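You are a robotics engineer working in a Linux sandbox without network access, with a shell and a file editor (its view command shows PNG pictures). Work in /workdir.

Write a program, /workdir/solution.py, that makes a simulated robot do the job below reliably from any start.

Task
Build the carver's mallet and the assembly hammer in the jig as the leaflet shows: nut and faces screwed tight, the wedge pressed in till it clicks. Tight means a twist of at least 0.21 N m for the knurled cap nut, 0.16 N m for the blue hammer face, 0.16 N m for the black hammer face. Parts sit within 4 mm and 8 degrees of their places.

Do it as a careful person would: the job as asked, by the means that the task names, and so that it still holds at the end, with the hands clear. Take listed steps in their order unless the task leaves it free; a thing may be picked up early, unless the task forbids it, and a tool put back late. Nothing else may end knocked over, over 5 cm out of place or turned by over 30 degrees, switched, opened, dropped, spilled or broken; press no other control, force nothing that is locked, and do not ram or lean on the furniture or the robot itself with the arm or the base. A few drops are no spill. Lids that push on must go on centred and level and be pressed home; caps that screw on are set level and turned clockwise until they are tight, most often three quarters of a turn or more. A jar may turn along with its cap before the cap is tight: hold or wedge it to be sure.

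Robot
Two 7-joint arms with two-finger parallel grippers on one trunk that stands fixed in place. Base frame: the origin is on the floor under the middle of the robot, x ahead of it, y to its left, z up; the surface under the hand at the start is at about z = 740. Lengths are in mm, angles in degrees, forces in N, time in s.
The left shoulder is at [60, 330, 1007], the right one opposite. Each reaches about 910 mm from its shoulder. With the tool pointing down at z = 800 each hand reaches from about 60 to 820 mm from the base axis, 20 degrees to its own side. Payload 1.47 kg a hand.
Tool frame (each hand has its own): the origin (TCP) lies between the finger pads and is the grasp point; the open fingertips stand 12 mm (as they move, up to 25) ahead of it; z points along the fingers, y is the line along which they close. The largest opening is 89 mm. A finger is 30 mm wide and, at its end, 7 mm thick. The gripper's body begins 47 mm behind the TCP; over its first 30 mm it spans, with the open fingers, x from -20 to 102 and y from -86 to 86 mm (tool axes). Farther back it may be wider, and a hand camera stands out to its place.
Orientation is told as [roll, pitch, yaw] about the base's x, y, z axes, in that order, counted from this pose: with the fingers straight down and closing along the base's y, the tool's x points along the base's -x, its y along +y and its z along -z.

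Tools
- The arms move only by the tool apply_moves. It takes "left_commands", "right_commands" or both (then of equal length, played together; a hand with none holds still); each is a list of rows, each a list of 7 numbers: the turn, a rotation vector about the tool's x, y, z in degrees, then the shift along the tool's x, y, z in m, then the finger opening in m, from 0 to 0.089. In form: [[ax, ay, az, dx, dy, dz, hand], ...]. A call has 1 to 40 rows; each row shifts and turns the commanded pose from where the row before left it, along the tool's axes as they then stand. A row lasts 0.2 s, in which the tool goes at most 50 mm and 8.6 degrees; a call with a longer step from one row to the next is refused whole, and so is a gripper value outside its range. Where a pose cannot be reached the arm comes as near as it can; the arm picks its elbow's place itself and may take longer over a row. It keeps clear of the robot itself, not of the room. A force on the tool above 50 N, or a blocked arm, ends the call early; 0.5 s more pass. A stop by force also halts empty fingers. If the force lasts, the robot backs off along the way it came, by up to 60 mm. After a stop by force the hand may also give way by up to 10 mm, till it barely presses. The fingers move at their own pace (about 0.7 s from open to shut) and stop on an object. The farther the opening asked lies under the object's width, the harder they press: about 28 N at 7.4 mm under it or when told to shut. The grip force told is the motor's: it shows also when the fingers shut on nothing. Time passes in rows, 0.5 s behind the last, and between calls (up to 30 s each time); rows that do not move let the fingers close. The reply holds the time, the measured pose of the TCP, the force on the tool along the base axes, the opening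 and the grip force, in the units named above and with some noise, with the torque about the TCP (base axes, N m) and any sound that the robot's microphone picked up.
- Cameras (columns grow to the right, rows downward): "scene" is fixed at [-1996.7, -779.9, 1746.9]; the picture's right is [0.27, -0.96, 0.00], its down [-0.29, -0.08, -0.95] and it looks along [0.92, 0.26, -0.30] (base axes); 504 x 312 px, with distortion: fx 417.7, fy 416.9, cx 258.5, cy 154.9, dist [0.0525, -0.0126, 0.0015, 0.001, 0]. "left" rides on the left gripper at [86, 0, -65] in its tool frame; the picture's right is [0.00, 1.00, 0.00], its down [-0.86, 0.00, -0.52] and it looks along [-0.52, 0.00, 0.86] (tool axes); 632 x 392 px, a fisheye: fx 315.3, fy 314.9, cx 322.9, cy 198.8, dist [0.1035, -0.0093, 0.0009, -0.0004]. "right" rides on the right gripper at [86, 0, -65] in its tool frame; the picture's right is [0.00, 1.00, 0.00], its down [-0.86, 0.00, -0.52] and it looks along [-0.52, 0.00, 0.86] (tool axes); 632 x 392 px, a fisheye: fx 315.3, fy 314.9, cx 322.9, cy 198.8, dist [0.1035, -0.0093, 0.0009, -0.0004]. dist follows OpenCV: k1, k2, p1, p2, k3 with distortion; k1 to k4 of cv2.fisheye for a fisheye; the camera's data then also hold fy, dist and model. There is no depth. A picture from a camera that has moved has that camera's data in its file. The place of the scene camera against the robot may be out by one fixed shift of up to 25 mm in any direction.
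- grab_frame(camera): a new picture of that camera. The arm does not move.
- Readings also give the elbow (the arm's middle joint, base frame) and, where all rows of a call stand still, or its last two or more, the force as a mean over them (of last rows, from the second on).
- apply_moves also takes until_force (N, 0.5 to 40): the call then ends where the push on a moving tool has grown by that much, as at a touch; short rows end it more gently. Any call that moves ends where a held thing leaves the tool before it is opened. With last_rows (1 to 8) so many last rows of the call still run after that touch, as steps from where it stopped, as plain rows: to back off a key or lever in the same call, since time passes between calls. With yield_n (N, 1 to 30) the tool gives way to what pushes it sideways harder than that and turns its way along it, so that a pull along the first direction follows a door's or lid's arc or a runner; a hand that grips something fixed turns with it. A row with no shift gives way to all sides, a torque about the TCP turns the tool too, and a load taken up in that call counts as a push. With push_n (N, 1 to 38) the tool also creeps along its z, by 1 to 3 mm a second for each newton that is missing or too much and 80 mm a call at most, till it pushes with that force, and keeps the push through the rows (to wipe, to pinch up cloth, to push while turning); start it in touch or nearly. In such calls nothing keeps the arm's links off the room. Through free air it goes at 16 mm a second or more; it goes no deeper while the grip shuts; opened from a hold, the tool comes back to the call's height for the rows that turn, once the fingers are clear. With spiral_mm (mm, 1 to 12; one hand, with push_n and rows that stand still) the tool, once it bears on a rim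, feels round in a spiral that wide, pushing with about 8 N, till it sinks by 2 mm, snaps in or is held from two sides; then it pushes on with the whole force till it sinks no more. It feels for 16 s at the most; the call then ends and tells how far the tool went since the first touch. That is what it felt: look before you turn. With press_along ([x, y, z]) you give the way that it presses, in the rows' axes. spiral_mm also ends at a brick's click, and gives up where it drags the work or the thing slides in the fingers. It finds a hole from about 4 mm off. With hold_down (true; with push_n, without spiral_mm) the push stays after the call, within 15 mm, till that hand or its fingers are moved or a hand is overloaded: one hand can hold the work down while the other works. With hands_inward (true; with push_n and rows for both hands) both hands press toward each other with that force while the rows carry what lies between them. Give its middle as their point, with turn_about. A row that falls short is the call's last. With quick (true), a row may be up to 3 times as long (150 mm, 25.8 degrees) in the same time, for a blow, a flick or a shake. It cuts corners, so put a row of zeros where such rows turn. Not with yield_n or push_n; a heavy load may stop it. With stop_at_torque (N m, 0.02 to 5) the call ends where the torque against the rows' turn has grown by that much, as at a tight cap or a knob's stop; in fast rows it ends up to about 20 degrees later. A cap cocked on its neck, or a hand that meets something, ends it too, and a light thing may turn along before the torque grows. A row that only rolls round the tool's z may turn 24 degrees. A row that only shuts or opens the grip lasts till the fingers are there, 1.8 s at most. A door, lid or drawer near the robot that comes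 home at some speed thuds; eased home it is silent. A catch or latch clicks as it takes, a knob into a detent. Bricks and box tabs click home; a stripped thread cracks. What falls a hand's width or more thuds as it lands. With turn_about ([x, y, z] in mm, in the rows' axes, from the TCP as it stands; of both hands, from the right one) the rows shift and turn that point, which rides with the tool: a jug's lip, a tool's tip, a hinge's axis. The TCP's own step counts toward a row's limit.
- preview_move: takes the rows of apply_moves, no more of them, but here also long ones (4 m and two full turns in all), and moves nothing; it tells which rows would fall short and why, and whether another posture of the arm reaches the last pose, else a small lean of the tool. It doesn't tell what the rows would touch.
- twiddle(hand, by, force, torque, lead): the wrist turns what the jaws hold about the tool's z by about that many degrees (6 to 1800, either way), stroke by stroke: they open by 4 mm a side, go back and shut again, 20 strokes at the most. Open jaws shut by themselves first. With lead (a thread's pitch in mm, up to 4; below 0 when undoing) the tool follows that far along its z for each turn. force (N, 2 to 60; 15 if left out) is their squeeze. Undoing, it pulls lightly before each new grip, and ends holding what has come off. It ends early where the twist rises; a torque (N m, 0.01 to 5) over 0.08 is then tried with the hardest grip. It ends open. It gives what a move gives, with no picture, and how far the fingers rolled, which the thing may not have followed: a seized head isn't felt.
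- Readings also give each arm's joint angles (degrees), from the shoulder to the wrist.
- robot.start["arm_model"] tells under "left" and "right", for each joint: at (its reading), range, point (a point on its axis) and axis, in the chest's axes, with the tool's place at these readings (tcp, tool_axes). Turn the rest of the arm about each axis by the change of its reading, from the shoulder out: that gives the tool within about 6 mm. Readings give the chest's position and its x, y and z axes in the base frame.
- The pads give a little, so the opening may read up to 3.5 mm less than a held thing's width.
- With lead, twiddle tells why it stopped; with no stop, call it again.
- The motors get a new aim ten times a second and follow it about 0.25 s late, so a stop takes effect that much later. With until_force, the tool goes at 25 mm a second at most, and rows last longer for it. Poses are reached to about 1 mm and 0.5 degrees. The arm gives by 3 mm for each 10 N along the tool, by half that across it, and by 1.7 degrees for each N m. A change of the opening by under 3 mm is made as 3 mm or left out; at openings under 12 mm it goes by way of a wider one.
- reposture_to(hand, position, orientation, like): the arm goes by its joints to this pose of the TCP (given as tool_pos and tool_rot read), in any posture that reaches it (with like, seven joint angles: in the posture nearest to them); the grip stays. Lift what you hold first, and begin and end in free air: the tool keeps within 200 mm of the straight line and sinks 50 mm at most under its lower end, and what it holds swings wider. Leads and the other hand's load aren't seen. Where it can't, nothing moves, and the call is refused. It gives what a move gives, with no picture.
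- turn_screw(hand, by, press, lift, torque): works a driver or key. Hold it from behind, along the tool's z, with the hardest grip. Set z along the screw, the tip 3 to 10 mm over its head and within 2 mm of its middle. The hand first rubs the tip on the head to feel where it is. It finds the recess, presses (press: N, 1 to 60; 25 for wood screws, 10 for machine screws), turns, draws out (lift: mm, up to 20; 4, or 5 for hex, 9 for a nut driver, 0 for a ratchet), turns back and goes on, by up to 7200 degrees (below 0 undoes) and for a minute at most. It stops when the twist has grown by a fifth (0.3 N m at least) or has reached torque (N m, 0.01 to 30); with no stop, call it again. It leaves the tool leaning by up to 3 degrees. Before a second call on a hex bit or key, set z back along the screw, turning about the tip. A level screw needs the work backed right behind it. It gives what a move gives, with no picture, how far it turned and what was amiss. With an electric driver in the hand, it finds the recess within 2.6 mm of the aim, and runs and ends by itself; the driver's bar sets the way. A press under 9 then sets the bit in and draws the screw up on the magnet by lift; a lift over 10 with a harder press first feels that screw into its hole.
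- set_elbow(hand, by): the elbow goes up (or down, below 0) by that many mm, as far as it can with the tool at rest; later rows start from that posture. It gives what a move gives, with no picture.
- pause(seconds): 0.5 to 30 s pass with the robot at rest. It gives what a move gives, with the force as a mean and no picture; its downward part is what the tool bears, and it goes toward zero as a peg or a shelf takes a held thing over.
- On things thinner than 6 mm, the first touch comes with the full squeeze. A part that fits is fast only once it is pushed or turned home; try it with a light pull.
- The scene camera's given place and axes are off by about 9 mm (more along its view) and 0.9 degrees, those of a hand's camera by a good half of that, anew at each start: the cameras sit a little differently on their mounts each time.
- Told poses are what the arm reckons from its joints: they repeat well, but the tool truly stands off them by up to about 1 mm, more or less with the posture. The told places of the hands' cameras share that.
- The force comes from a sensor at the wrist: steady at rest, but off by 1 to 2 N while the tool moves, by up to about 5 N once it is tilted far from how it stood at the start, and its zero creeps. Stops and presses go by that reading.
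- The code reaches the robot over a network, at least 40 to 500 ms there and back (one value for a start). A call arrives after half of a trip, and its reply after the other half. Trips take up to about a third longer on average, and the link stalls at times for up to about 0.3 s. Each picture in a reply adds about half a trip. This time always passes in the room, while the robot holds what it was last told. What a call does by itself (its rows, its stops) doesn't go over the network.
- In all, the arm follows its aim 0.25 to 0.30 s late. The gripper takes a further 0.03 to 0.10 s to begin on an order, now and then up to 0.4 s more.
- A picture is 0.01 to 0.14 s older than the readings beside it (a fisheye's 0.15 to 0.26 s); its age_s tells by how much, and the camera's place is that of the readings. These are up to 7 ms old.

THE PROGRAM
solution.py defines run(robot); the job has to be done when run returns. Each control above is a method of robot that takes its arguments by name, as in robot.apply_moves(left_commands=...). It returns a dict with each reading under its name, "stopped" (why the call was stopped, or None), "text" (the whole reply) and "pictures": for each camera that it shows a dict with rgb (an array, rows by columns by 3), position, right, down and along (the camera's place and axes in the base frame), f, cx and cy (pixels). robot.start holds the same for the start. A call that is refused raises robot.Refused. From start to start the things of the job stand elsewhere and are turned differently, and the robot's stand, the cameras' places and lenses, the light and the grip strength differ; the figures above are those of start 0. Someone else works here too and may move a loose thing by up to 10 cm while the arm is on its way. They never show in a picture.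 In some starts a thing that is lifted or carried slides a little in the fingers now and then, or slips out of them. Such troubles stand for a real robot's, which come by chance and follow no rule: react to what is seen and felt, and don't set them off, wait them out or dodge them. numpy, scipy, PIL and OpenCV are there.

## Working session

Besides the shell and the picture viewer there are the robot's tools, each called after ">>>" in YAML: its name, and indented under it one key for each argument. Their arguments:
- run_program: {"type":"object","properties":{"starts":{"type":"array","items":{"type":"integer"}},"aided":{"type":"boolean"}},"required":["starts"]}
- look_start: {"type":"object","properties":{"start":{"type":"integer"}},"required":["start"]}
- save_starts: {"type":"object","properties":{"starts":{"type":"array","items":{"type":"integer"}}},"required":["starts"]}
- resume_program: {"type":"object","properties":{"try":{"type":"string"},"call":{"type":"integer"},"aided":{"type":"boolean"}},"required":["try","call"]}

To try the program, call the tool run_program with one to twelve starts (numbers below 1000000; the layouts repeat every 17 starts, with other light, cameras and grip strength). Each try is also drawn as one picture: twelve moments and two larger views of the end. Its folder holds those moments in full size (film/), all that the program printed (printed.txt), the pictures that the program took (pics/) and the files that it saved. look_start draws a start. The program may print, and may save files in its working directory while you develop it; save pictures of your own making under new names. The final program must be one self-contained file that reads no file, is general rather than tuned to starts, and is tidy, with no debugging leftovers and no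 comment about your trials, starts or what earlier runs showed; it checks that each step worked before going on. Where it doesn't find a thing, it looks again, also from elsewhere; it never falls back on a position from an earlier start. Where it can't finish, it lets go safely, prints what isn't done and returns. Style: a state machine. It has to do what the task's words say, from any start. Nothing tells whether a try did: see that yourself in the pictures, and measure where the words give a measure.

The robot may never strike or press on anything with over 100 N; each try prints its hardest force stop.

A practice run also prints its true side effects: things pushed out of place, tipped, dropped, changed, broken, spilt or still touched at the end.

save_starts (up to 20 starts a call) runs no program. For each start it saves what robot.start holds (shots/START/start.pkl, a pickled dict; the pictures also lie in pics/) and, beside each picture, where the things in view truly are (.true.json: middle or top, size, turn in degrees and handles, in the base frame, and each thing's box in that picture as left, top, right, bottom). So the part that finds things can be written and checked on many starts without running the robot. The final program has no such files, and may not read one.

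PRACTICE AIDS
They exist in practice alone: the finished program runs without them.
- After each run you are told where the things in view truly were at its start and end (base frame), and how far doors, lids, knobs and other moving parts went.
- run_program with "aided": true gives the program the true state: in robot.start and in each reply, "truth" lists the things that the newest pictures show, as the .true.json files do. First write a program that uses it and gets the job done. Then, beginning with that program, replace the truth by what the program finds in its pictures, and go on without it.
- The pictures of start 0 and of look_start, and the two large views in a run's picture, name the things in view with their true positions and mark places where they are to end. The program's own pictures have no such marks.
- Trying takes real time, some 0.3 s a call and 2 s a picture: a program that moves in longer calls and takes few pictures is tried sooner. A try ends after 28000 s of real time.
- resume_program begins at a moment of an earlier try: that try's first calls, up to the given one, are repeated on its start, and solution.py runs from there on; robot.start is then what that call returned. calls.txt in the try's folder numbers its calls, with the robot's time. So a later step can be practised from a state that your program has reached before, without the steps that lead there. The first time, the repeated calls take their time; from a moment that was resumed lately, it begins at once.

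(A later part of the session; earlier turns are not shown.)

>>> run_program:
  starts: [146,147,148,149,150,151,152,153,154,155,156,157]

```text
start 146: the program ran to its end; ended at 1086 s after 591 calls; force stops 0; side effects: none; picture: runs/035_start146/film.png
truly, at the start (base frame, mm): round mallet handle middle [525.0, 167.0, 770.0], turned -80.0 degrees; brass cone middle [403.0, 438.0, 747.0], turned 102.0 degrees; brown head ring middle [477.0, 478.0, 746.0], turned 128.0 degrees; cream head ring middle [505.0, 354.0, 749.0], turned 106.0 degrees; red head ring middle [393.0, 297.0, 745.0], turned -151.0 degrees; yellow head ring middle [667.0, 279.0, 749.0], turned -159.0 degrees; black head ring middle [668.0, 409.0, 745.0], turned -150.0 degrees; orange head ring middle [506.0, 258.0, 748.0], turned 169.0 degrees; brass disc middle [358.0, 213.0, 744.0], turned 105.0 degrees; oval hammer handle middle [495.0, -192.0, 767.0], turned -94.0 degrees; oval steel collar middle [740.0, -96.0, 746.0], turned -114.0 degrees; banded hammer head middle [506.0, -309.0, 762.0], turned 7.0 degrees; knurled cap nut middle [361.0, -114.0, 750.0], turned -29.0 degrees; red wedge middle [396.0, 68.0, 747.0], turned 65.0 degrees; blue hammer face middle [692.0, -307.0, 752.0], turned 47.0 degrees; black hammer face middle [590.0, -311.0, 752.0], turned -101.0 degrees
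truly, at the end (base frame, mm): round mallet handle middle [620.0, 70.0, 869.0], turned 156.0 degrees; brass cone middle [620.0, 71.0, 877.0], turned 56.0 degrees; brown head ring middle [620.0, 70.0, 890.0], turned 37.0 degrees; cream head ring middle [620.0, 70.0, 905.0], turned 30.0 degrees; red head ring middle [620.0, 70.0, 919.0], turned -106.0 degrees; yellow head ring middle [620.0, 70.0, 933.0], turned 171.0 degrees; black head ring middle [620.0, 71.0, 947.0], turned 180.0 degrees; orange head ring middle [620.0, 70.0, 960.0], turned -176.0 degrees; brass disc middle [621.0, 70.0, 972.0], turned 165.0 degrees; oval hammer handle middle [525.0, -70.0, 870.0], turned -89.0 degrees; banded hammer head middle [525.0, -70.0, 966.0], turned 77.0 degrees; knurled cap nut middle [620.0, 70.0, 986.0], turned 86.0 degrees; red wedge middle [525.0, -70.0, 986.0], turned 89.0 degrees; blue hammer face middle [525.0, -126.0, 966.0], turned 0.0 degrees; black hammer face middle [525.0, -13.0, 966.0], turned 0.0 degrees; slotted block middle [420.0, -300.0, 752.0], turned -90.0 degrees
Both tools are built.

start 147: the program ran to its end; ended at 1171 s after 604 calls; force stops 0; side effects: none; picture: runs/035_start147/film.png
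truly, at the start (base frame, mm): round mallet handle middle [472.0, 130.0, 770.0], turned -91.0 degrees; brass cone middle [346.0, 224.0, 747.0], turned -162.0 degrees; brown head ring middle [456.0, 398.0, 746.0], turned 113.0 degrees; cream head ring middle [713.0, -55.0, 749.0], turned 11.0 degrees; red head ring middle [305.0, 148.0, 745.0], turned 87.0 degrees; yellow head ring middle [357.0, 25.0, 749.0], turned -144.0 degrees; black head ring middle [659.0, 169.0, 745.0], turned -90.0 degrees; orange head ring middle [552.0, 247.0, 748.0], turned 121.0 degrees; brass disc middle [301.0, -69.0, 744.0], turned -84.0 degrees; oval hammer handle middle [472.0, -234.0, 767.0], turned -110.0 degrees; oval steel collar middle [390.0, -74.0, 746.0], turned 161.0 degrees; banded hammer head middle [492.0, -397.0, 762.0], turned 9.0 degrees; knurled cap nut middle [299.0, -149.0, 750.0], turned 103.0 degrees; red wedge middle [301.0, -384.0, 747.0], turned 42.0 degrees; blue hammer face middle [716.0, -425.0, 752.0], turned 2.0 degrees; black hammer face middle [643.0, -258.0, 752.0], turned -130.0 degrees
truly, at the end (base frame, mm): round mallet handle middle [570.0, 21.0, 869.0], turned 134.0 degrees; brass cone middle [570.0, 20.0, 877.0], turned 175.0 degrees; brown head ring middle [570.0, 20.0, 890.0], turned 119.0 degrees; cream head ring middle [570.0, 20.0, 905.0], turned 123.0 degrees; red head ring middle [570.0, 21.0, 919.0], turned 19.0 degrees; yellow head ring middle [570.0, 20.0, 933.0], turned 178.0 degrees; black head ring middle [570.0, 21.0, 947.0], turned -114.0 degrees; orange head ring middle [570.0, 21.0, 960.0], turned 128.0 degrees; brass disc middle [570.0, 21.0, 972.0], turned -107.0 degrees; oval hammer handle middle [475.0, -120.0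, 870.0], turned 92.0 degrees; banded hammer head middle [475.0, -120.0, 966.0], turned 11.0 degrees; knurled cap nut middle [570.0, 21.0, 986.0], turned -166.0 degrees; red wedge middle [475.0, -120.0, 986.0], turned 93.0 degrees; blue hammer face middle [475.0, -177.0, 966.0], turned 0.0 degrees; black hammer face middle [475.0, -64.0, 966.0], turned -180.0 degrees; slotted block middle [370.0, -350.0, 752.0], turned -90.0 degrees
Both tools are built.

start 148: the program ran to its end; ended at 1362 s after 664 calls; force stops 0; side effects: none; picture: runs/035_start148/film.png
truly, at the start (base frame, mm): round mallet handle middle [572.0, 75.0, 770.0], turned -79.0 degrees; brass cone middle [750.0, 44.0, 747.0], turned -8.0 degrees; brown head ring middle [613.0, 366.0, 746.0], turned -122.0 degrees; cream head ring middle [790.0, -33.0, 749.0], turned 3.0 degrees; red head ring middle [573.0, 268.0, 745.0], turned -94.0 degrees; yellow head ring middle [597.0, 169.0, 749.0], turned -178.0 degrees; black head ring middle [660.0, 252.0, 745.0], turned -21.0 degrees; orange head ring middle [748.0, 296.0, 748.0], turned 165.0 degrees; brass disc middle [449.0, -81.0, 744.0], turned -36.0 degrees; oval hammer handle middle [604.0, -262.0, 767.0], turned -92.0 degrees; oval steel collar middle [741.0, -461.0, 746.0], turned 7.0 degrees; banded hammer head middle [587.0, -390.0, 762.0], turned 38.0 degrees; knurled cap nut middle [428.0, 186.0, 750.0], turned 52.0 degrees; red wedge middle [787.0, -330.0, 747.0], turned 96.0 degrees; blue hammer face middle [498.0, -524.0, 752.0], turned 173.0 degrees; black hammer face middle [675.0, -359.0, 752.0], turned -88.0 degrees
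truly, at the end (base frame, mm): round mallet handle middle [670.0, -29.0, 869.0], turned -80.0 degrees; brass cone middle [670.0, -29.0, 877.0], turned 25.0 degrees; brown head ring middle [670.0, -29.0, 890.0], turned -178.0 degrees; cream head ring middle [670.0, -29.0, 905.0], turned -159.0 degrees; red head ring middle [670.0, -29.0, 919.0], turned -105.0 degrees; yellow head ring middle [670.0, -29.0, 933.0], turned 156.0 degrees; black head ring middle [670.0, -29.0, 947.0], turned -62.0 degrees; orange head ring middle [670.0, -29.0, 960.0], turned 124.0 degrees; brass disc middle [670.0, -29.0, 972.0], turned -32.0 degrees; oval hammer handle middle [575.0, -170.0, 870.0], turned -89.0 degrees; oval steel collar middle [576.0, -169.0, 938.0], turned 91.0 degrees; banded hammer head middle [575.0, -170.0, 966.0], turned 161.0 degrees; knurled cap nut middle [670.0, -29.0, 986.0], turned -35.0 degrees; red wedge middle [575.0, -170.0, 986.0], turned 89.0 degrees; blue hammer face middle [575.0, -226.0, 966.0], turned -180.0 degrees; black hammer face middle [575.0, -113.0, 966.0], turned -180.0 degrees
Both tools are built.

start 149: the program ran to its end; ended at 1125 s after 640 calls; force stops 0; side effects: none; picture: runs/035_start149/film.png
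truly, at the start (base frame, mm): round mallet handle middle [522.0, 230.0, 770.0], turned -91.0 degrees; brass cone middle [391.0, 81.0, 747.0], turned 104.0 degrees; brown head ring middle [708.0, 319.0, 746.0], turned -107.0 degrees; cream head ring middle [761.0, -43.0, 749.0], turned -152.0 degrees; red head ring middle [598.0, 325.0, 745.0], turned 176.0 degrees; yellow head ring middle [465.0, 453.0, 749.0], turned -63.0 degrees; black head ring middle [618.0, 446.0, 745.0], turned -83.0 degrees; orange head ring middle [371.0, 538.0, 748.0], turned -169.0 degrees; brass disc middle [456.0, 314.0, 744.0], turned 37.0 degrees; oval hammer handle middle [499.0, -131.0, 767.0], turned -96.0 degrees; oval steel collar middle [393.0, 156.0, 746.0], turned -44.0 degrees; banded hammer head middle [511.0, -258.0, 762.0], turned 13.0 degrees; knurled cap nut middle [402.0, -30.0, 750.0], turned 127.0 degrees; red wedge middle [589.0, -232.0, 747.0], turned -3.0 degrees; blue hammer face middle [586.0, -323.0, 752.0], turned -6.0 degrees; black hammer face middle [726.0, -198.0, 752.0], turned -75.0 degrees
truly, at the end (base frame, mm): round mallet handle middle [620.0, 121.0, 869.0], turned 153.0 degrees; brass cone middle [620.0, 121.0, 877.0], turned -5.0 degrees; brown head ring middle [620.0, 120.0, 890.0], turned 160.0 degrees; cream head ring middle [620.0, 121.0, 905.0], turned -171.0 degrees; red head ring middle [620.0, 120.0, 919.0], turned 172.0 degrees; yellow head ring middle [620.0, 121.0, 933.0], turned -141.0 degrees; black head ring middle [620.0, 121.0, 947.0], turned -117.0 degrees; orange head ring middle [620.0, 121.0, 960.0], turned 82.0 degrees; brass disc middle [620.0, 121.0, 972.0], turned 79.0 degrees; oval hammer handle middle [525.0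, -19.0, 870.0], turned -90.0 degrees; banded hammer head middle [525.0, -20.0, 966.0], turned 167.0 degrees; knurled cap nut middle [620.0, 121.0, 986.0], turned -142.0 degrees; red wedge middle [525.0, -19.0, 986.0], turned 88.0 degrees; blue hammer face middle [524.0, -76.0, 966.0], turned 0.0 degrees; black hammer face middle [525.0, 37.0, 966.0], turned 180.0 degrees; slotted block middle [420.0, -250.0, 752.0], turned -90.0 degrees
Both tools are built.

start 150: the program ran to its end; ended at 1152 s after 616 calls; force stops 0; side effects: none; picture: runs/035_start150/film.png
truly, at the start (base frame, mm): round mallet handle middle [547.0, 138.0, 770.0], turned -91.0 degrees; brass cone middle [617.0, 316.0, 747.0], turned 72.0 degrees; brown head ring middle [694.0, 257.0, 746.0], turned -65.0 degrees; cream head ring middle [388.0, 362.0, 749.0], turned -64.0 degrees; red head ring middle [489.0, 270.0, 745.0], turned -80.0 degrees; yellow head ring middle [715.0, 117.0, 749.0], turned -6.0 degrees; black head ring middle [616.0, 234.0, 745.0], turned -178.0 degrees; orange head ring middle [726.0, -101.0, 748.0], turned -105.0 degrees; brass disc middle [396.0, 21.0, 744.0], turned 175.0 degrees; oval hammer handle middle [484.0, -244.0, 767.0], turned -91.0 degrees; oval steel collar middle [377.0, 257.0, 746.0], turned 99.0 degrees; banded hammer head middle [510.0, -408.0, 762.0], turned 39.0 degrees; knurled cap nut middle [529.0, 203.0, 750.0], turned 92.0 degrees; red wedge middle [594.0, -379.0, 747.0], turned -109.0 degrees; blue hammer face middle [676.0, -247.0, 752.0], turned 82.0 degrees; black hammer face middle [712.0, -330.0, 752.0], turned -61.0 degrees
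truly, at the end (base frame, mm): round mallet handle middle [620.0, 21.0, 869.0], turned 152.0 degrees; brass cone middle [619.0, 21.0, 877.0], turned 50.0 degrees; brown head ring middle [620.0, 21.0, 890.0], turned -101.0 degrees; cream head ring middle [620.0, 21.0, 905.0], turned -174.0 degrees; red head ring middle [620.0, 20.0, 919.0], turned -56.0 degrees; yellow head ring middle [620.0, 21.0, 933.0], turned -26.0 degrees; black head ring middle [620.0, 21.0, 947.0], turned 163.0 degrees; orange head ring middle [620.0, 21.0, 960.0], turned -110.0 degrees; brass disc middle [620.0, 21.0, 972.0], turned 140.0 degrees; oval hammer handle middle [525.0, -120.0, 870.0], turned -89.0 degrees; oval steel collar middle [525.0, -121.0, 938.0], turned -91.0 degrees; banded hammer head middle [524.0, -121.0, 966.0], turned 171.0 degrees; knurled cap nut middle [620.0, 21.0, 986.0], turned -147.0 degrees; red wedge middle [525.0, -120.0, 986.0], turned 90.0 degrees; blue hammer face middle [525.0, -177.0, 966.0], turned -180.0 degrees; black hammer face middle [524.0, -64.0, 966.0], turned 0.0 degrees
Both tools are built.

start 151: the program ran to its end; ended at 1079 s after 626 calls; force stops 0; side effects: none; picture: runs/035_start151/film.png
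truly, at the start (base frame, mm): round mallet handle middle [535.0, 174.0, 770.0], turned -93.0 degrees; brass cone middle [713.0, 318.0, 747.0], turned 144.0 degrees; brown head ring middle [616.0, 365.0, 746.0], turned 108.0 degrees; cream head ring middle [705.0, 219.0, 749.0], turned 31.0 degrees; red head ring middle [601.0, 279.0, 745.0], turned -17.0 degrees; yellow head ring middle [699.0, 60.0, 749.0], turned 138.0 degrees; black head ring middle [514.0, 277.0, 745.0], turned 116.0 degrees; orange head ring middle [403.0, 293.0, 748.0], turned 132.0 degrees; brass disc middle [363.0, 147.0, 744.0], turned -29.0 degrees; oval hammer handle middle [554.0, -200.0, 767.0], turned -83.0 degrees; oval steel collar middle [389.0, 63.0, 746.0], turned -98.0 degrees; banded hammer head middle [516.0, -340.0, 762.0], turned 8.0 degrees; knurled cap nut middle [422.0, -67.0, 750.0], turned 135.0 degrees; red wedge middle [340.0, -281.0, 747.0], turned 64.0 degrees; blue hammer face middle [736.0, -260.0, 752.0], turned -179.0 degrees; black hammer face middle [595.0, -302.0, 752.0], turned -115.0 degrees
truly, at the end (base frame, mm): round mallet handle middle [620.0, 70.0, 869.0], turned 152.0 degrees; brass cone middle [620.0, 70.0, 877.0], turned 50.0 degrees; brown head ring middle [620.0, 70.0, 890.0], turned 74.0 degrees; cream head ring middle [620.0, 70.0, 905.0], turned 12.0 degrees; red head ring middle [620.0, 70.0, 919.0], turned -66.0 degrees; yellow head ring middle [620.0, 70.0, 933.0], turned 119.0 degrees; black head ring middle [620.0, 71.0, 947.0], turned 127.0 degrees; orange head ring middle [620.0, 71.0, 960.0], turned 39.0 degrees; brass disc middle [621.0, 70.0, 972.0], turned -92.0 degrees; oval hammer handle middle [525.0, -70.0, 870.0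], turned -89.0 degrees; banded hammer head middle [525.0, -71.0, 966.0], turned -30.0 degrees; knurled cap nut middle [620.0, 70.0, 986.0], turned -128.0 degrees; red wedge middle [525.0, -70.0, 986.0], turned 92.0 degrees; blue hammer face middle [525.0, -127.0, 966.0], turned -180.0 degrees; black hammer face middle [525.0, -14.0, 966.0], turned -180.0 degrees; slotted block middle [420.0, -300.0, 752.0], turned -90.0 degrees
Both tools are built.

start 152: the program ran to its end; ended at 1321 s after 680 calls; force stops 0; side effects: none; picture: runs/035_start152/film.png
truly, at the start (base frame, mm): round mallet handle middle [444.0, 178.0, 770.0], turned -80.0 degrees; brass cone middle [528.0, 346.0, 747.0], turned 35.0 degrees; brown head ring middle [502.0, 448.0, 746.0], turned -46.0 degrees; cream head ring middle [595.0, 261.0, 749.0], turned -96.0 degrees; red head ring middle [386.0, 372.0, 745.0], turned 11.0 degrees; yellow head ring middle [308.0, 387.0, 749.0], turned 93.0 degrees; black head ring middle [358.0, 478.0, 745.0], turned 152.0 degrees; orange head ring middle [378.0, 265.0, 748.0], turned -97.0 degrees; brass disc middle [335.0, 3.0, 744.0], turned -98.0 degrees; oval hammer handle middle [455.0, -194.0, 767.0], turned -88.0 degrees; oval steel collar middle [362.0, -83.0, 746.0], turned -38.0 degrees; banded hammer head middle [484.0, -307.0, 762.0], turned 31.0 degrees; knurled cap nut middle [640.0, 184.0, 750.0], turned -178.0 degrees; red wedge middle [651.0, -400.0, 747.0], turned 121.0 degrees; blue hammer face middle [485.0, -426.0, 752.0], turned 89.0 degrees; black hammer face middle [583.0, -317.0, 752.0], turned -115.0 degrees
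truly, at the end (base frame, mm): round mallet handle middle [570.0, 71.0, 869.0], turned 134.0 degrees; brass cone middle [570.0, 71.0, 877.0], turned -123.0 degrees; brown head ring middle [570.0, 71.0, 890.0], turned 142.0 degrees; cream head ring middle [570.0, 71.0, 905.0], turned -104.0 degrees; red head ring middle [570.0, 71.0, 919.0], turned -162.0 degrees; yellow head ring middle [570.0, 70.0, 933.0], turned 130.0 degrees; black head ring middle [570.0, 71.0, 947.0], turned 159.0 degrees; orange head ring middle [570.0, 71.0, 960.0], turned -61.0 degrees; brass disc middle [570.0, 71.0, 972.0], turned -136.0 degrees; oval hammer handle middle [475.0, -70.0, 870.0], turned -90.0 degrees; banded hammer head middle [475.0, -71.0, 966.0], turned 165.0 degrees; knurled cap nut middle [570.0, 71.0, 986.0], turned -129.0 degrees; red wedge middle [475.0, -70.0, 986.0], turned 89.0 degrees; blue hammer face middle [475.0, -127.0, 966.0], turned -180.0 degrees; black hammer face middle [475.0, -14.0, 966.0], turned 180.0 degrees; slotted block middle [370.0, -300.0, 752.0], turned -90.0 degrees
Setback: the wedge is not in the fingers.
Both tools are built.

start 153: the program ran to its end; ended at 1477 s after 676 calls; force stops 0; side effects: none; picture: runs/035_start153/film.png
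truly, at the start (base frame, mm): round mallet handle middle [575.0, 132.0, 770.0], turned -84.0 degrees; brass cone middle [655.0, 281.0, 747.0], turned -17.0 degrees; brown head ring middle [472.0, 303.0, 746.0], turned 63.0 degrees; cream head ring middle [747.0, 55.0, 749.0], turned -97.0 degrees; red head ring middle [555.0, 351.0, 745.0], turned -122.0 degrees; yellow head ring middle [818.0, -15.0, 749.0], turned -93.0 degrees; black head ring middle [560.0, 265.0, 745.0], turned -100.0 degrees; orange head ring middle [455.0, -34.0, 748.0], turned -78.0 degrees; brass disc middle [422.0, 165.0, 744.0], turned -103.0 degrees; oval hammer handle middle [607.0, -241.0, 767.0], turned -93.0 degrees; oval steel collar middle [459.0, -139.0, 746.0], turned -64.0 degrees; banded hammer head middle [590.0, -367.0, 762.0], turned 3.0 degrees; knurled cap nut middle [439.0, -232.0, 750.0], turned -155.0 degrees; red wedge middle [679.0, -450.0, 747.0], turned -144.0 degrees; blue hammer face middle [804.0, -273.0, 752.0], turned -109.0 degrees; black hammer face middle [673.0, -358.0, 752.0], turned -87.0 degrees
truly, at the end (base frame, mm): round mallet handle middle [670.0, 20.0, 869.0], turned 152.0 degrees; brass cone middle [670.0, 20.0, 877.0], turned -52.0 degrees; brown head ring middle [670.0, 20.0, 890.0], turned 89.0 degrees; cream head ring middle [670.0, 21.0, 905.0], turned 95.0 degrees; red head ring middle [670.0, 20.0, 919.0], turned -126.0 degrees; yellow head ring middle [670.0, 20.0, 933.0], turned 143.0 degrees; black head ring middle [670.0, 21.0, 947.0], turned -104.0 degrees; orange head ring middle [670.0, 21.0, 960.0], turned -51.0 degrees; brass disc middle [670.0, 21.0, 972.0], turned -167.0 degrees; oval hammer handle middle [575.0,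 -120.0, 870.0], turned -88.0 degrees; oval steel collar middle [575.0, -120.0, 938.0], turned 90.0 degrees; banded hammer head middle [575.0, -121.0, 966.0], turned 177.0 degrees; knurled cap nut middle [670.0, 20.0, 986.0], turned -90.0 degrees; red wedge middle [575.0, -120.0, 986.0], turned 96.0 degrees; blue hammer face middle [575.0, -177.0, 966.0], turned -179.0 degrees; black hammer face middle [574.0, -64.0, 966.0], turned -179.0 degrees
Both tools are built.

start 154: the program ran to its end; ended at 1213 s after 697 calls; force stops 0; side effects: none; picture: runs/035_start154/film.png
truly, at the start (base frame, mm): round mallet handle middle [488.0, 25.0, 770.0], turned -94.0 degrees; brass cone middle [356.0, 304.0, 747.0], turned -122.0 degrees; brown head ring middle [353.0, 229.0, 746.0], turned 8.0 degrees; cream head ring middle [671.0, 96.0, 749.0], turned 150.0 degrees; red head ring middle [317.0, -2.0, 745.0], turned -108.0 degrees; yellow head ring middle [715.0, -85.0, 749.0], turned -133.0 degrees; black head ring middle [475.0, 227.0, 745.0], turned -149.0 degrees; orange head ring middle [423.0, 124.0, 748.0], turned -62.0 degrees; brass disc middle [533.0, 105.0, 744.0], turned -72.0 degrees; oval hammer handle middle [526.0, -362.0, 767.0], turned -90.0 degrees; oval steel collar middle [354.0, -302.0, 746.0], turned 69.0 degrees; banded hammer head middle [466.0, -465.0, 762.0], turned 26.0 degrees; knurled cap nut middle [345.0, 149.0, 750.0], turned 120.0 degrees; red wedge middle [373.0, -129.0, 747.0], turned -11.0 degrees; blue hammer face middle [557.0, -598.0, 752.0], turned -174.0 degrees; black hammer face middle [623.0, -443.0, 752.0], turned -62.0 degrees
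truly, at the end (base frame, mm): round mallet handle middle [570.0, -80.0, 869.0], turned 138.0 degrees; brass cone middle [570.0, -80.0, 877.0], turned -158.0 degrees; brown head ring middle [570.0, -79.0, 890.0], turned 50.0 degrees; cream head ring middle [570.0, -80.0, 905.0], turned 118.0 degrees; red head ring middle [570.0, -79.0, 919.0], turned -156.0 degrees; yellow head ring middle [570.0, -80.0, 933.0], turned -135.0 degrees; black head ring middle [570.0, -80.0, 947.0], turned -137.0 degrees; orange head ring middle [570.0, -80.0, 960.0], turned -36.0 degrees; brass disc middle [570.0, -80.0, 972.0], turned -75.0 degrees; oval hammer handle middle [475.0, -220.0, 870.0], turned 90.0 degrees; oval steel collar middle [475.0, -220.0, 938.0], turned -92.0 degrees; banded hammer head middle [475.0, -221.0, 966.0], turned 16.0 degrees; knurled cap nut middle [570.0, -80.0, 986.0], turned 155.0 degrees; red wedge middle [475.0, -220.0, 986.0], turned -89.0 degrees; blue hammer face middle [475.0, -277.0, 966.0], turned 180.0 degrees; black hammer face middle [475.0, -164.0, 966.0], turned 0.0 degrees
Setback: the fingers met something on the way to the brass cone.
Both tools are built.

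start 155: the program ran to its end; ended at 1424 s after 736 calls; force stops 0; side effects: none; picture: runs/035_start155/film.png
truly, at the start (base frame, mm): round mallet handle middle [589.0, 70.0, 770.0], turned -91.0 degrees; brass cone middle [426.0, 125.0, 747.0], turned -73.0 degrees; brown head ring middle [648.0, 256.0, 746.0], turned 54.0 degrees; cream head ring middle [643.0, 147.0, 749.0], turned 114.0 degrees; red head ring middle [435.0, 244.0, 745.0], turned 136.0 degrees; yellow head ring middle [823.0, -40.0, 749.0], turned -145.0 degrees; black head ring middle [473.0, 340.0, 745.0], turned -93.0 degrees; orange head ring middle [543.0, 249.0, 748.0], turned -167.0 degrees; brass disc middle [429.0, -30.0, 744.0], turned 125.0 degrees; oval hammer handle middle [516.0, -275.0, 767.0], turned -86.0 degrees; oval steel collar middle [424.0, -179.0, 746.0], turned 129.0 degrees; banded hammer head middle [563.0, -422.0, 762.0], turned 42.0 degrees; knurled cap nut middle [794.0, -118.0, 750.0], turned -165.0 degrees; red wedge middle [672.0, -518.0, 747.0], turned -109.0 degrees; blue hammer face middle [869.0, -235.0, 752.0], turned -49.0 degrees; black hammer face middle [676.0, -291.0, 752.0], turned -94.0 degrees
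truly, at the end (base frame, mm): round mallet handle middle [670.0, -30.0, 869.0], turned -77.0 degrees; brown head ring middle [669.0, -30.0, 890.0], turned 16.0 degrees; cream head ring middle [669.0, -30.0, 905.0], turned 106.0 degrees; red head ring middle [669.0, -30.0, 919.0], turned 53.0 degrees; yellow head ring middle [670.0, -29.0, 933.0], turned -153.0 degrees; black head ring middle [669.0, -30.0, 947.0], turned -86.0 degrees; orange head ring middle [669.0, -30.0, 960.0], turned -160.0 degrees; brass disc middle [669.0, -30.0, 972.0], turned 101.0 degrees; oval hammer handle middle [575.0, -169.0, 870.0], turned -89.0 degrees; oval steel collar middle [575.0, -169.0, 938.0], turned 89.0 degrees; banded hammer head middle [575.0, -169.0, 966.0], turned 64.0 degrees; red wedge middle [575.0, -169.0, 986.0], turned 93.0 degrees; blue hammer face middle [575.0, -225.0, 966.0], turned -180.0 degrees; black hammer face middle [575.0, -113.0, 966.0], turned -180.0 degrees; slotted block middle [470.0, -400.0, 752.0], turned -90.0 degrees
Setback: the cap nut is not in the fingers.
Both tools are built.

start 156: the program ran to its end; ended at 1277 s after 685 calls; force stops 0; side effects: none; picture: runs/035_start156/film.png
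truly, at the start (base frame, mm): round mallet handle middle [528.0, 186.0, 770.0], turned -85.0 degrees; brass cone middle [463.0, 471.0, 747.0], turned -102.0 degrees; brown head ring middle [636.0, 318.0, 746.0], turned -3.0 degrees; cream head ring middle [740.0, 354.0, 749.0], turned 68.0 degrees; red head ring middle [686.0, 490.0, 745.0], turned -147.0 degrees; yellow head ring middle [551.0, 376.0, 749.0], turned -16.0 degrees; black head ring middle [711.0, 186.0, 745.0], turned -80.0 degrees; orange head ring middle [477.0, 289.0, 748.0], turned -73.0 degrees; brass disc middle [402.0, 86.0, 744.0], turned -17.0 degrees; oval hammer handle middle [625.0, -182.0, 767.0], turned -103.0 degrees; oval steel collar middle [471.0, 72.0, 746.0], turned -121.0 degrees; banded hammer head middle [565.0, -338.0, 762.0], turned 21.0 degrees; knurled cap nut middle [438.0, -72.0, 750.0], turned -59.0 degrees; red wedge middle [462.0, -206.0, 747.0], turned -14.0 degrees; blue hammer face middle [815.0, -129.0, 752.0], turned 21.0 degrees; black hammer face middle [793.0, -212.0, 752.0], turned -121.0 degrees
truly, at the end (base frame, mm): round mallet handle middle [670.0, 70.0, 869.0], turned 145.0 degrees; brown head ring middle [671.0, 70.0, 890.0], turned -44.0 degrees; cream head ring middle [670.0, 70.0, 905.0], turned 26.0 degrees; red head ring middle [671.0, 70.0, 919.0], turned 157.0 degrees; yellow head ring middle [670.0, 70.0, 933.0], turned -27.0 degrees; black head ring middle [671.0, 70.0, 947.0], turned -106.0 degrees; orange head ring middle [671.0, 70.0, 960.0], turned -54.0 degrees; brass disc middle [671.0, 70.0, 972.0], turned -73.0 degrees; oval hammer handle middle [575.0, -70.0, 870.0], turned -88.0 degrees; oval steel collar middle [575.0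, -70.0, 938.0], turned -90.0 degrees; banded hammer head middle [575.0, -70.0, 966.0], turned 33.0 degrees; knurled cap nut middle [670.0, 70.0, 986.0], turned -18.0 degrees; red wedge middle [575.0, -70.0, 986.0], turned 92.0 degrees; blue hammer face middle [575.0, -126.0, 966.0], turned -180.0 degrees; black hammer face middle [574.0, -13.0, 966.0], turned 0.0 degrees; slotted block middle [470.0, -300.0, 752.0], turned -90.0 degrees
Both tools are built.

start 157: the program ran to its end; ended at 1012 s after 608 calls; force stops 0; side effects: none; picture: runs/035_start157/film.png
truly, at the start (base frame, mm): round mallet handle middle [522.0, 180.0, 770.0], turned -91.0 degrees; brass cone middle [463.0, 363.0, 747.0], turned -113.0 degrees; brown head ring middle [362.0, 159.0, 746.0], turned 15.0 degrees; cream head ring middle [559.0, 506.0, 749.0], turned -112.0 degrees; red head ring middle [688.0, 197.0, 745.0], turned 68.0 degrees; yellow head ring middle [574.0, 289.0, 749.0], turned 59.0 degrees; black head ring middle [736.0, -8.0, 745.0], turned -11.0 degrees; orange head ring middle [347.0, 281.0, 748.0], turned -4.0 degrees; brass disc middle [372.0, 11.0, 744.0], turned -16.0 degrees; oval hammer handle middle [552.0, -185.0, 767.0], turned -81.0 degrees; oval steel collar middle [388.0, -87.0, 746.0], turned -135.0 degrees; banded hammer head middle [521.0, -367.0, 762.0], turned 12.0 degrees; knurled cap nut middle [421.0, 75.0, 750.0], turned 94.0 degrees; red wedge middle [717.0, -116.0, 747.0], turned 115.0 degrees; blue hammer face middle [425.0, -398.0, 752.0], turned -132.0 degrees; black hammer face middle [743.0, -281.0, 752.0], turned -128.0 degrees
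truly, at the end (base frame, mm): round mallet handle middle [620.0, 71.0, 869.0], turned 155.0 degrees; brass cone middle [620.0, 70.0, 877.0], turned 81.0 degrees; brown head ring middle [620.0, 71.0, 890.0], turned -46.0 degrees; cream head ring middle [620.0, 70.0, 905.0], turned -143.0 degrees; red head ring middle [620.0, 70.0, 919.0], turned 52.0 degrees; yellow head ring middle [620.0, 70.0, 933.0], turned 104.0 degrees; black head ring middle [620.0, 71.0, 947.0], turned 48.0 degrees; orange head ring middle [620.0, 70.0, 960.0], turned 55.0 degrees; brass disc middle [621.0, 71.0, 972.0], turned -47.0 degrees; oval hammer handle middle [525.0, -70.0, 870.0], turned -90.0 degrees; banded hammer head middle [525.0, -70.0, 966.0], turned 174.0 degrees; knurled cap nut middle [620.0, 71.0, 986.0], turned 180.0 degrees; red wedge middle [525.0, -70.0, 986.0], turned 89.0 degrees; blue hammer face middle [525.0, -127.0, 966.0], turned 0.0 degrees; black hammer face middle [525.0, -14.0, 966.0], turned -180.0 degrees; slotted block middle [420.0, -300.0, 752.0], turned -90.0 degrees
Both tools are built.
```

```bash
cd /workdir; cmp solution.py final_035.py && echo same; ls runs/035_start155 runs/035_start155/film; ls runs/035_start155/pics | tail -8; ls runs/035_start155/pics | wc -l; tail -3 runs/035_start155/calls.txt | cut -c1-300
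```

```text
same
runs/035_start155:
calls.txt
film
film.png
pics
printed.txt
solution.py

runs/035_start155/film:
00_0s.png
01_54s.png
02_92s.png
03_155s.png
04_225s.png
05_355s.png
06_490s.png
07_710s.png
08_830s.png
09_1027s.png
10_1202s.png
11_1424s.png
674_right.json
674_right.png
735_right.json
735_right.png
744_right.json
744_right.png
752_left.json
752_left.png
158
734 1417.9 s apply_moves
735 1419.1 s reposture_to
736 1423.5 s apply_moves
```

View /workdir/runs/035_start155/film.png

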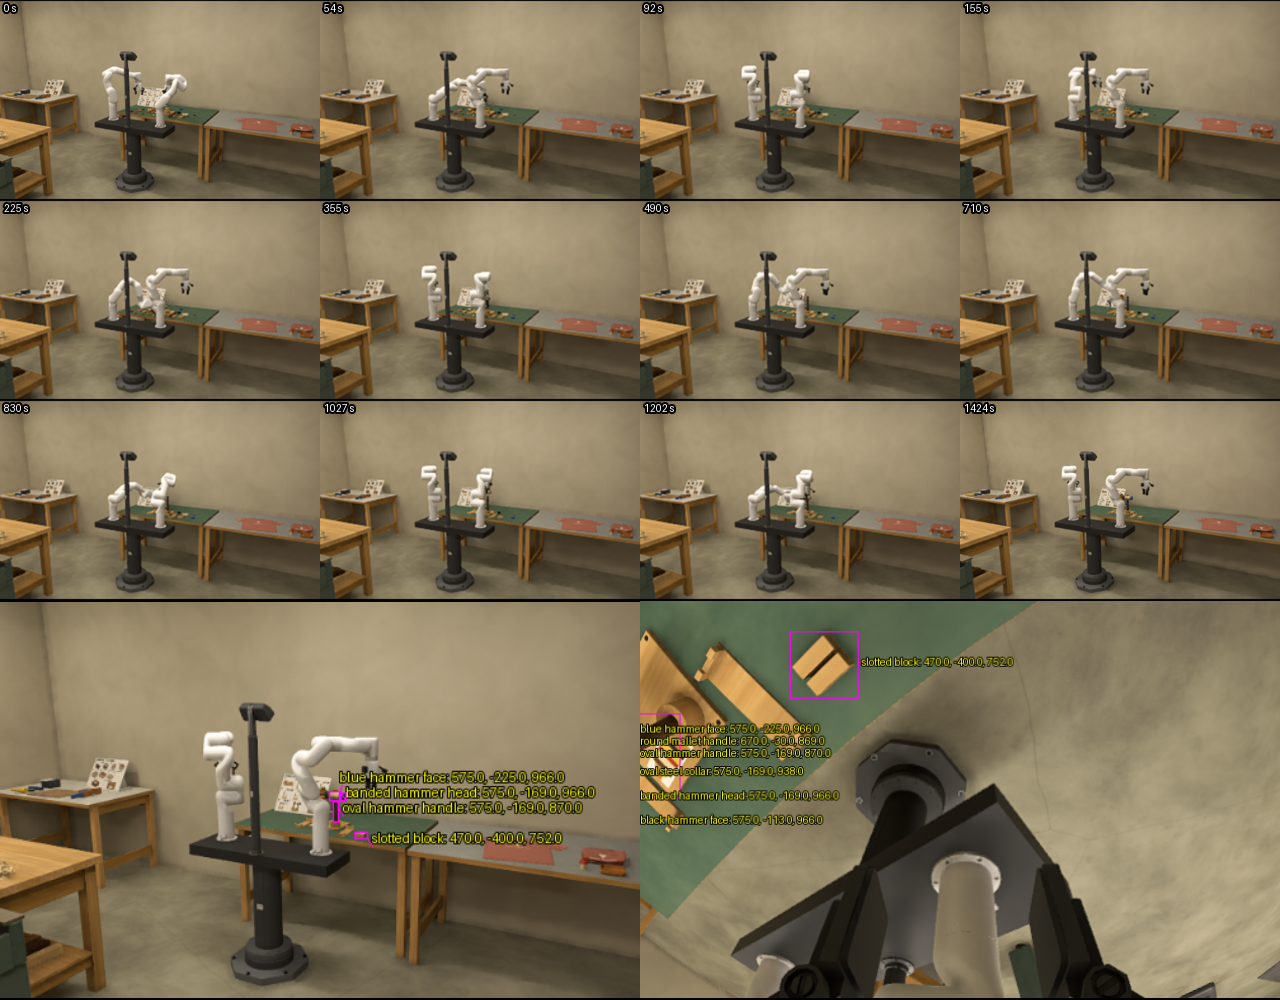

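```bash
cd /workdir; python3 - <<'E'
import glob,cv2,numpy as np,os
def last(s,n):
    fs=sorted(glob.glob(f'runs/035_start{s}/pics/*.png'),key=lambda f:int(os.path.basename(f).split('_')[0]))
    return fs[-n:]
def lab(f,s,k=1):
    im=cv2.imread(f); im=cv2.resize(im,None,fx=k,fy=k,interpolation=cv2.INTER_AREA); cv2.putText(im,f'{s} {os.path.basename(f)}',(4,16),0,.5,(0,255,255),1); return im
a=[lab(f,155) for f in last(155,6)]
cv2.imwrite('v/end155.png',np.vstack([np.hstack(a[i:i+2]) for i in (0,2,4)]))
b=[lab(last(s,2)[0],s,.8) for s in range(146,158)]
cv2.imwrite('v/endall.png',np.vstack([np.hstack(b[i:i+3]) for i in (0,3,6,9)]))
E
```

```text
(no output)
```

View /workdir/v/end155.png

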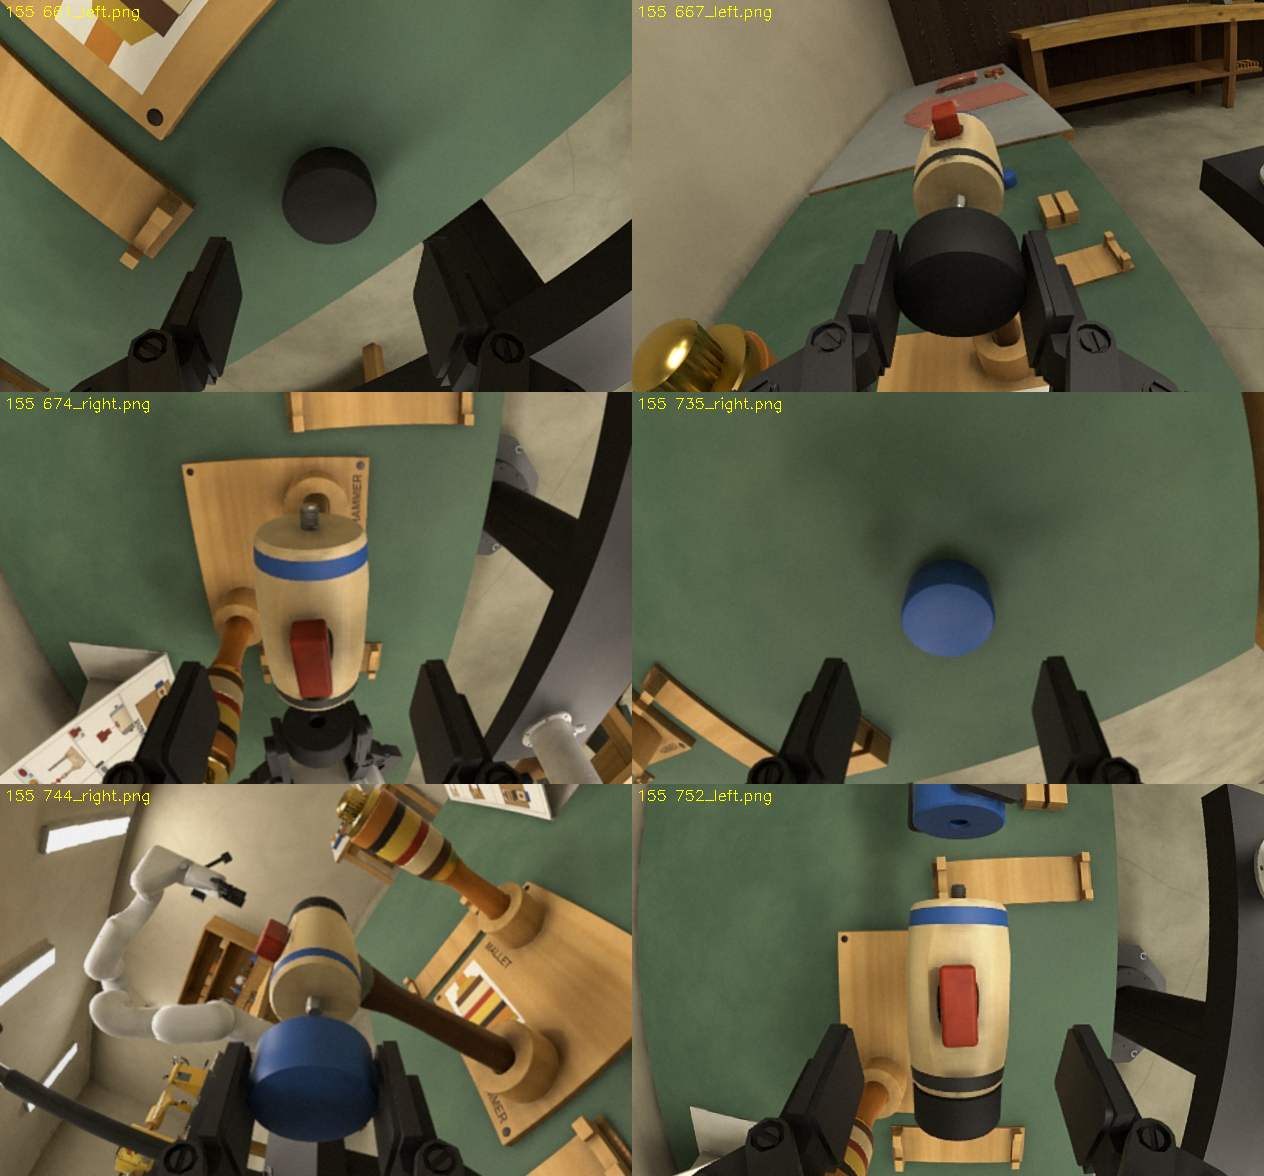

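View /workdir/v/endall.png

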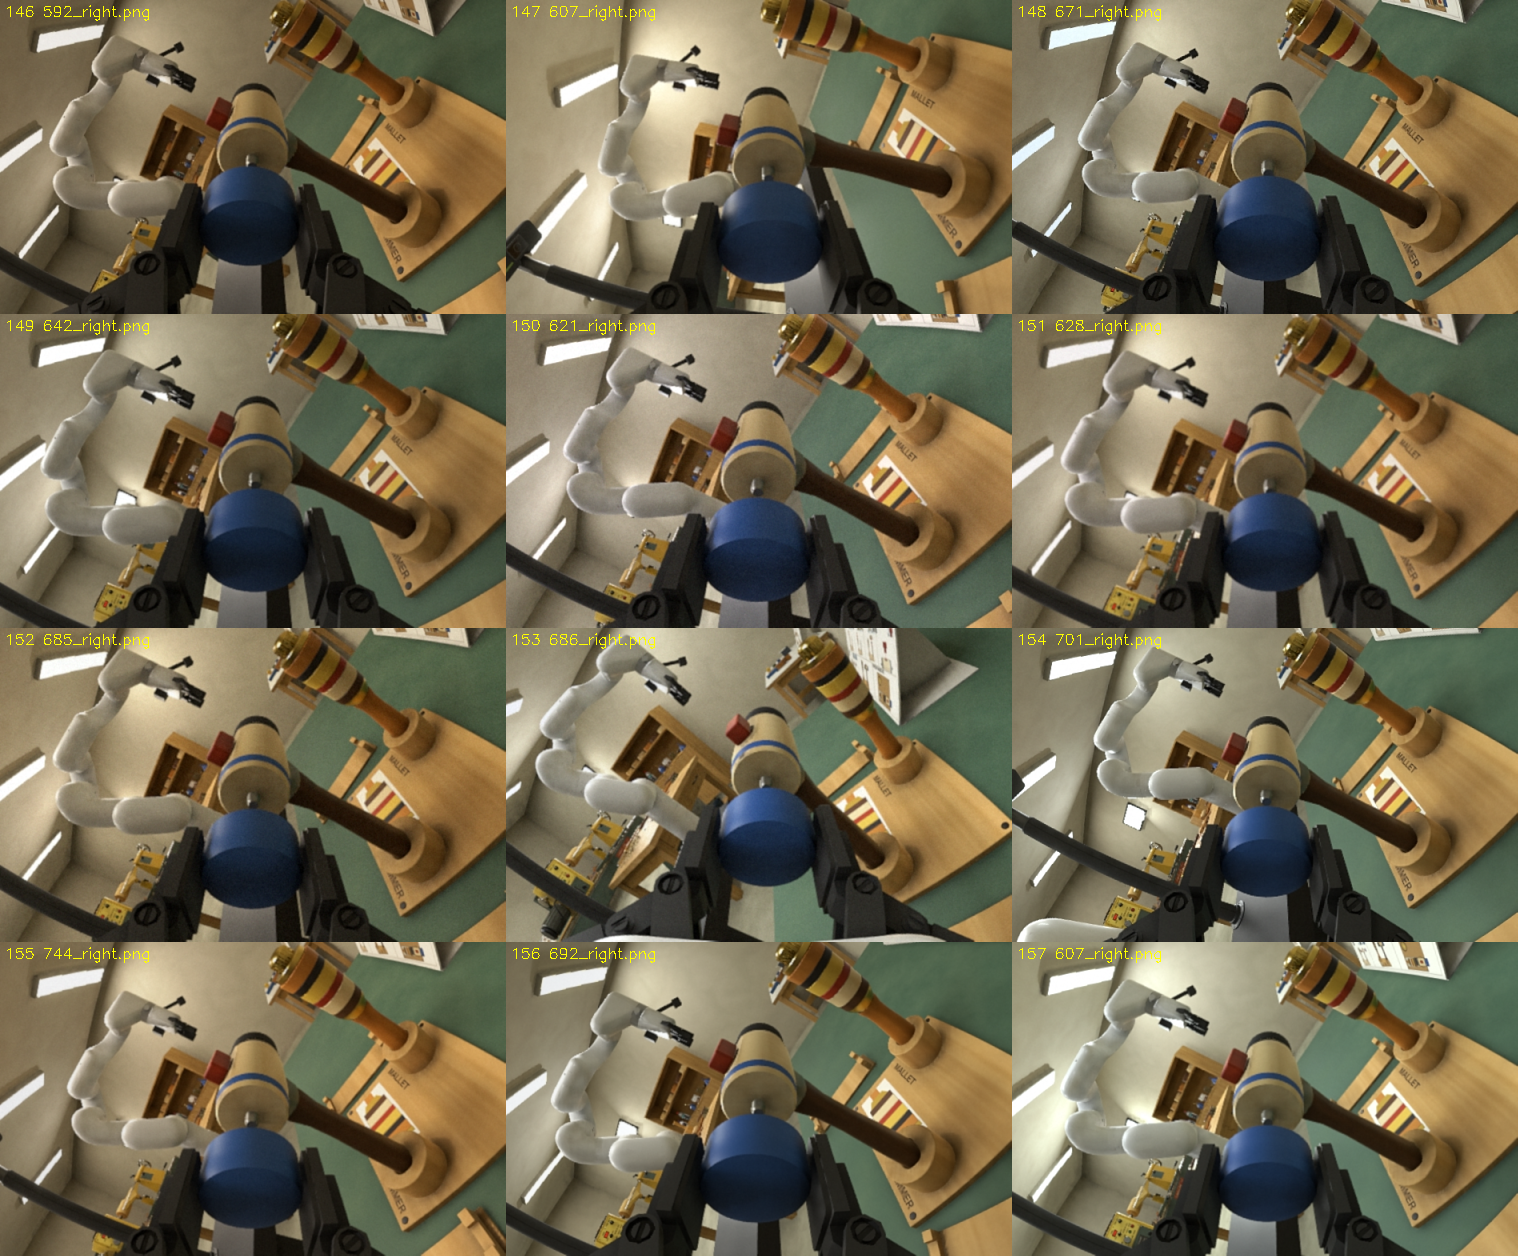

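```bash
cd /workdir && cmp solution.py final_035.py && echo identical && python3 -m py_compile solution.py && echo compiles && wc -l solution.py && grep -nE "open\(|truth|pickle|imwrite|imread|np\.load|\.save\(" solution.py; grep -nE "^(import|from) " solution.py
```

```text
identical
compiles
2233 solution.py
5:import itertools
6:import re
7:from collections import Counter
8:from dataclasses import dataclass, replace
9:from functools import cache, cached_property, reduce
11:import cv2
12:import numpy as np
13:from scipy.ndimage import binary_fill_holes, distance_transform_edt
14:from scipy.sparse.csgraph import shortest_path
15:from scipy.spatial import ConvexHull
16:from scipy.spatial.distance import cdist
17:from scipy.spatial.transform import Rotation
```

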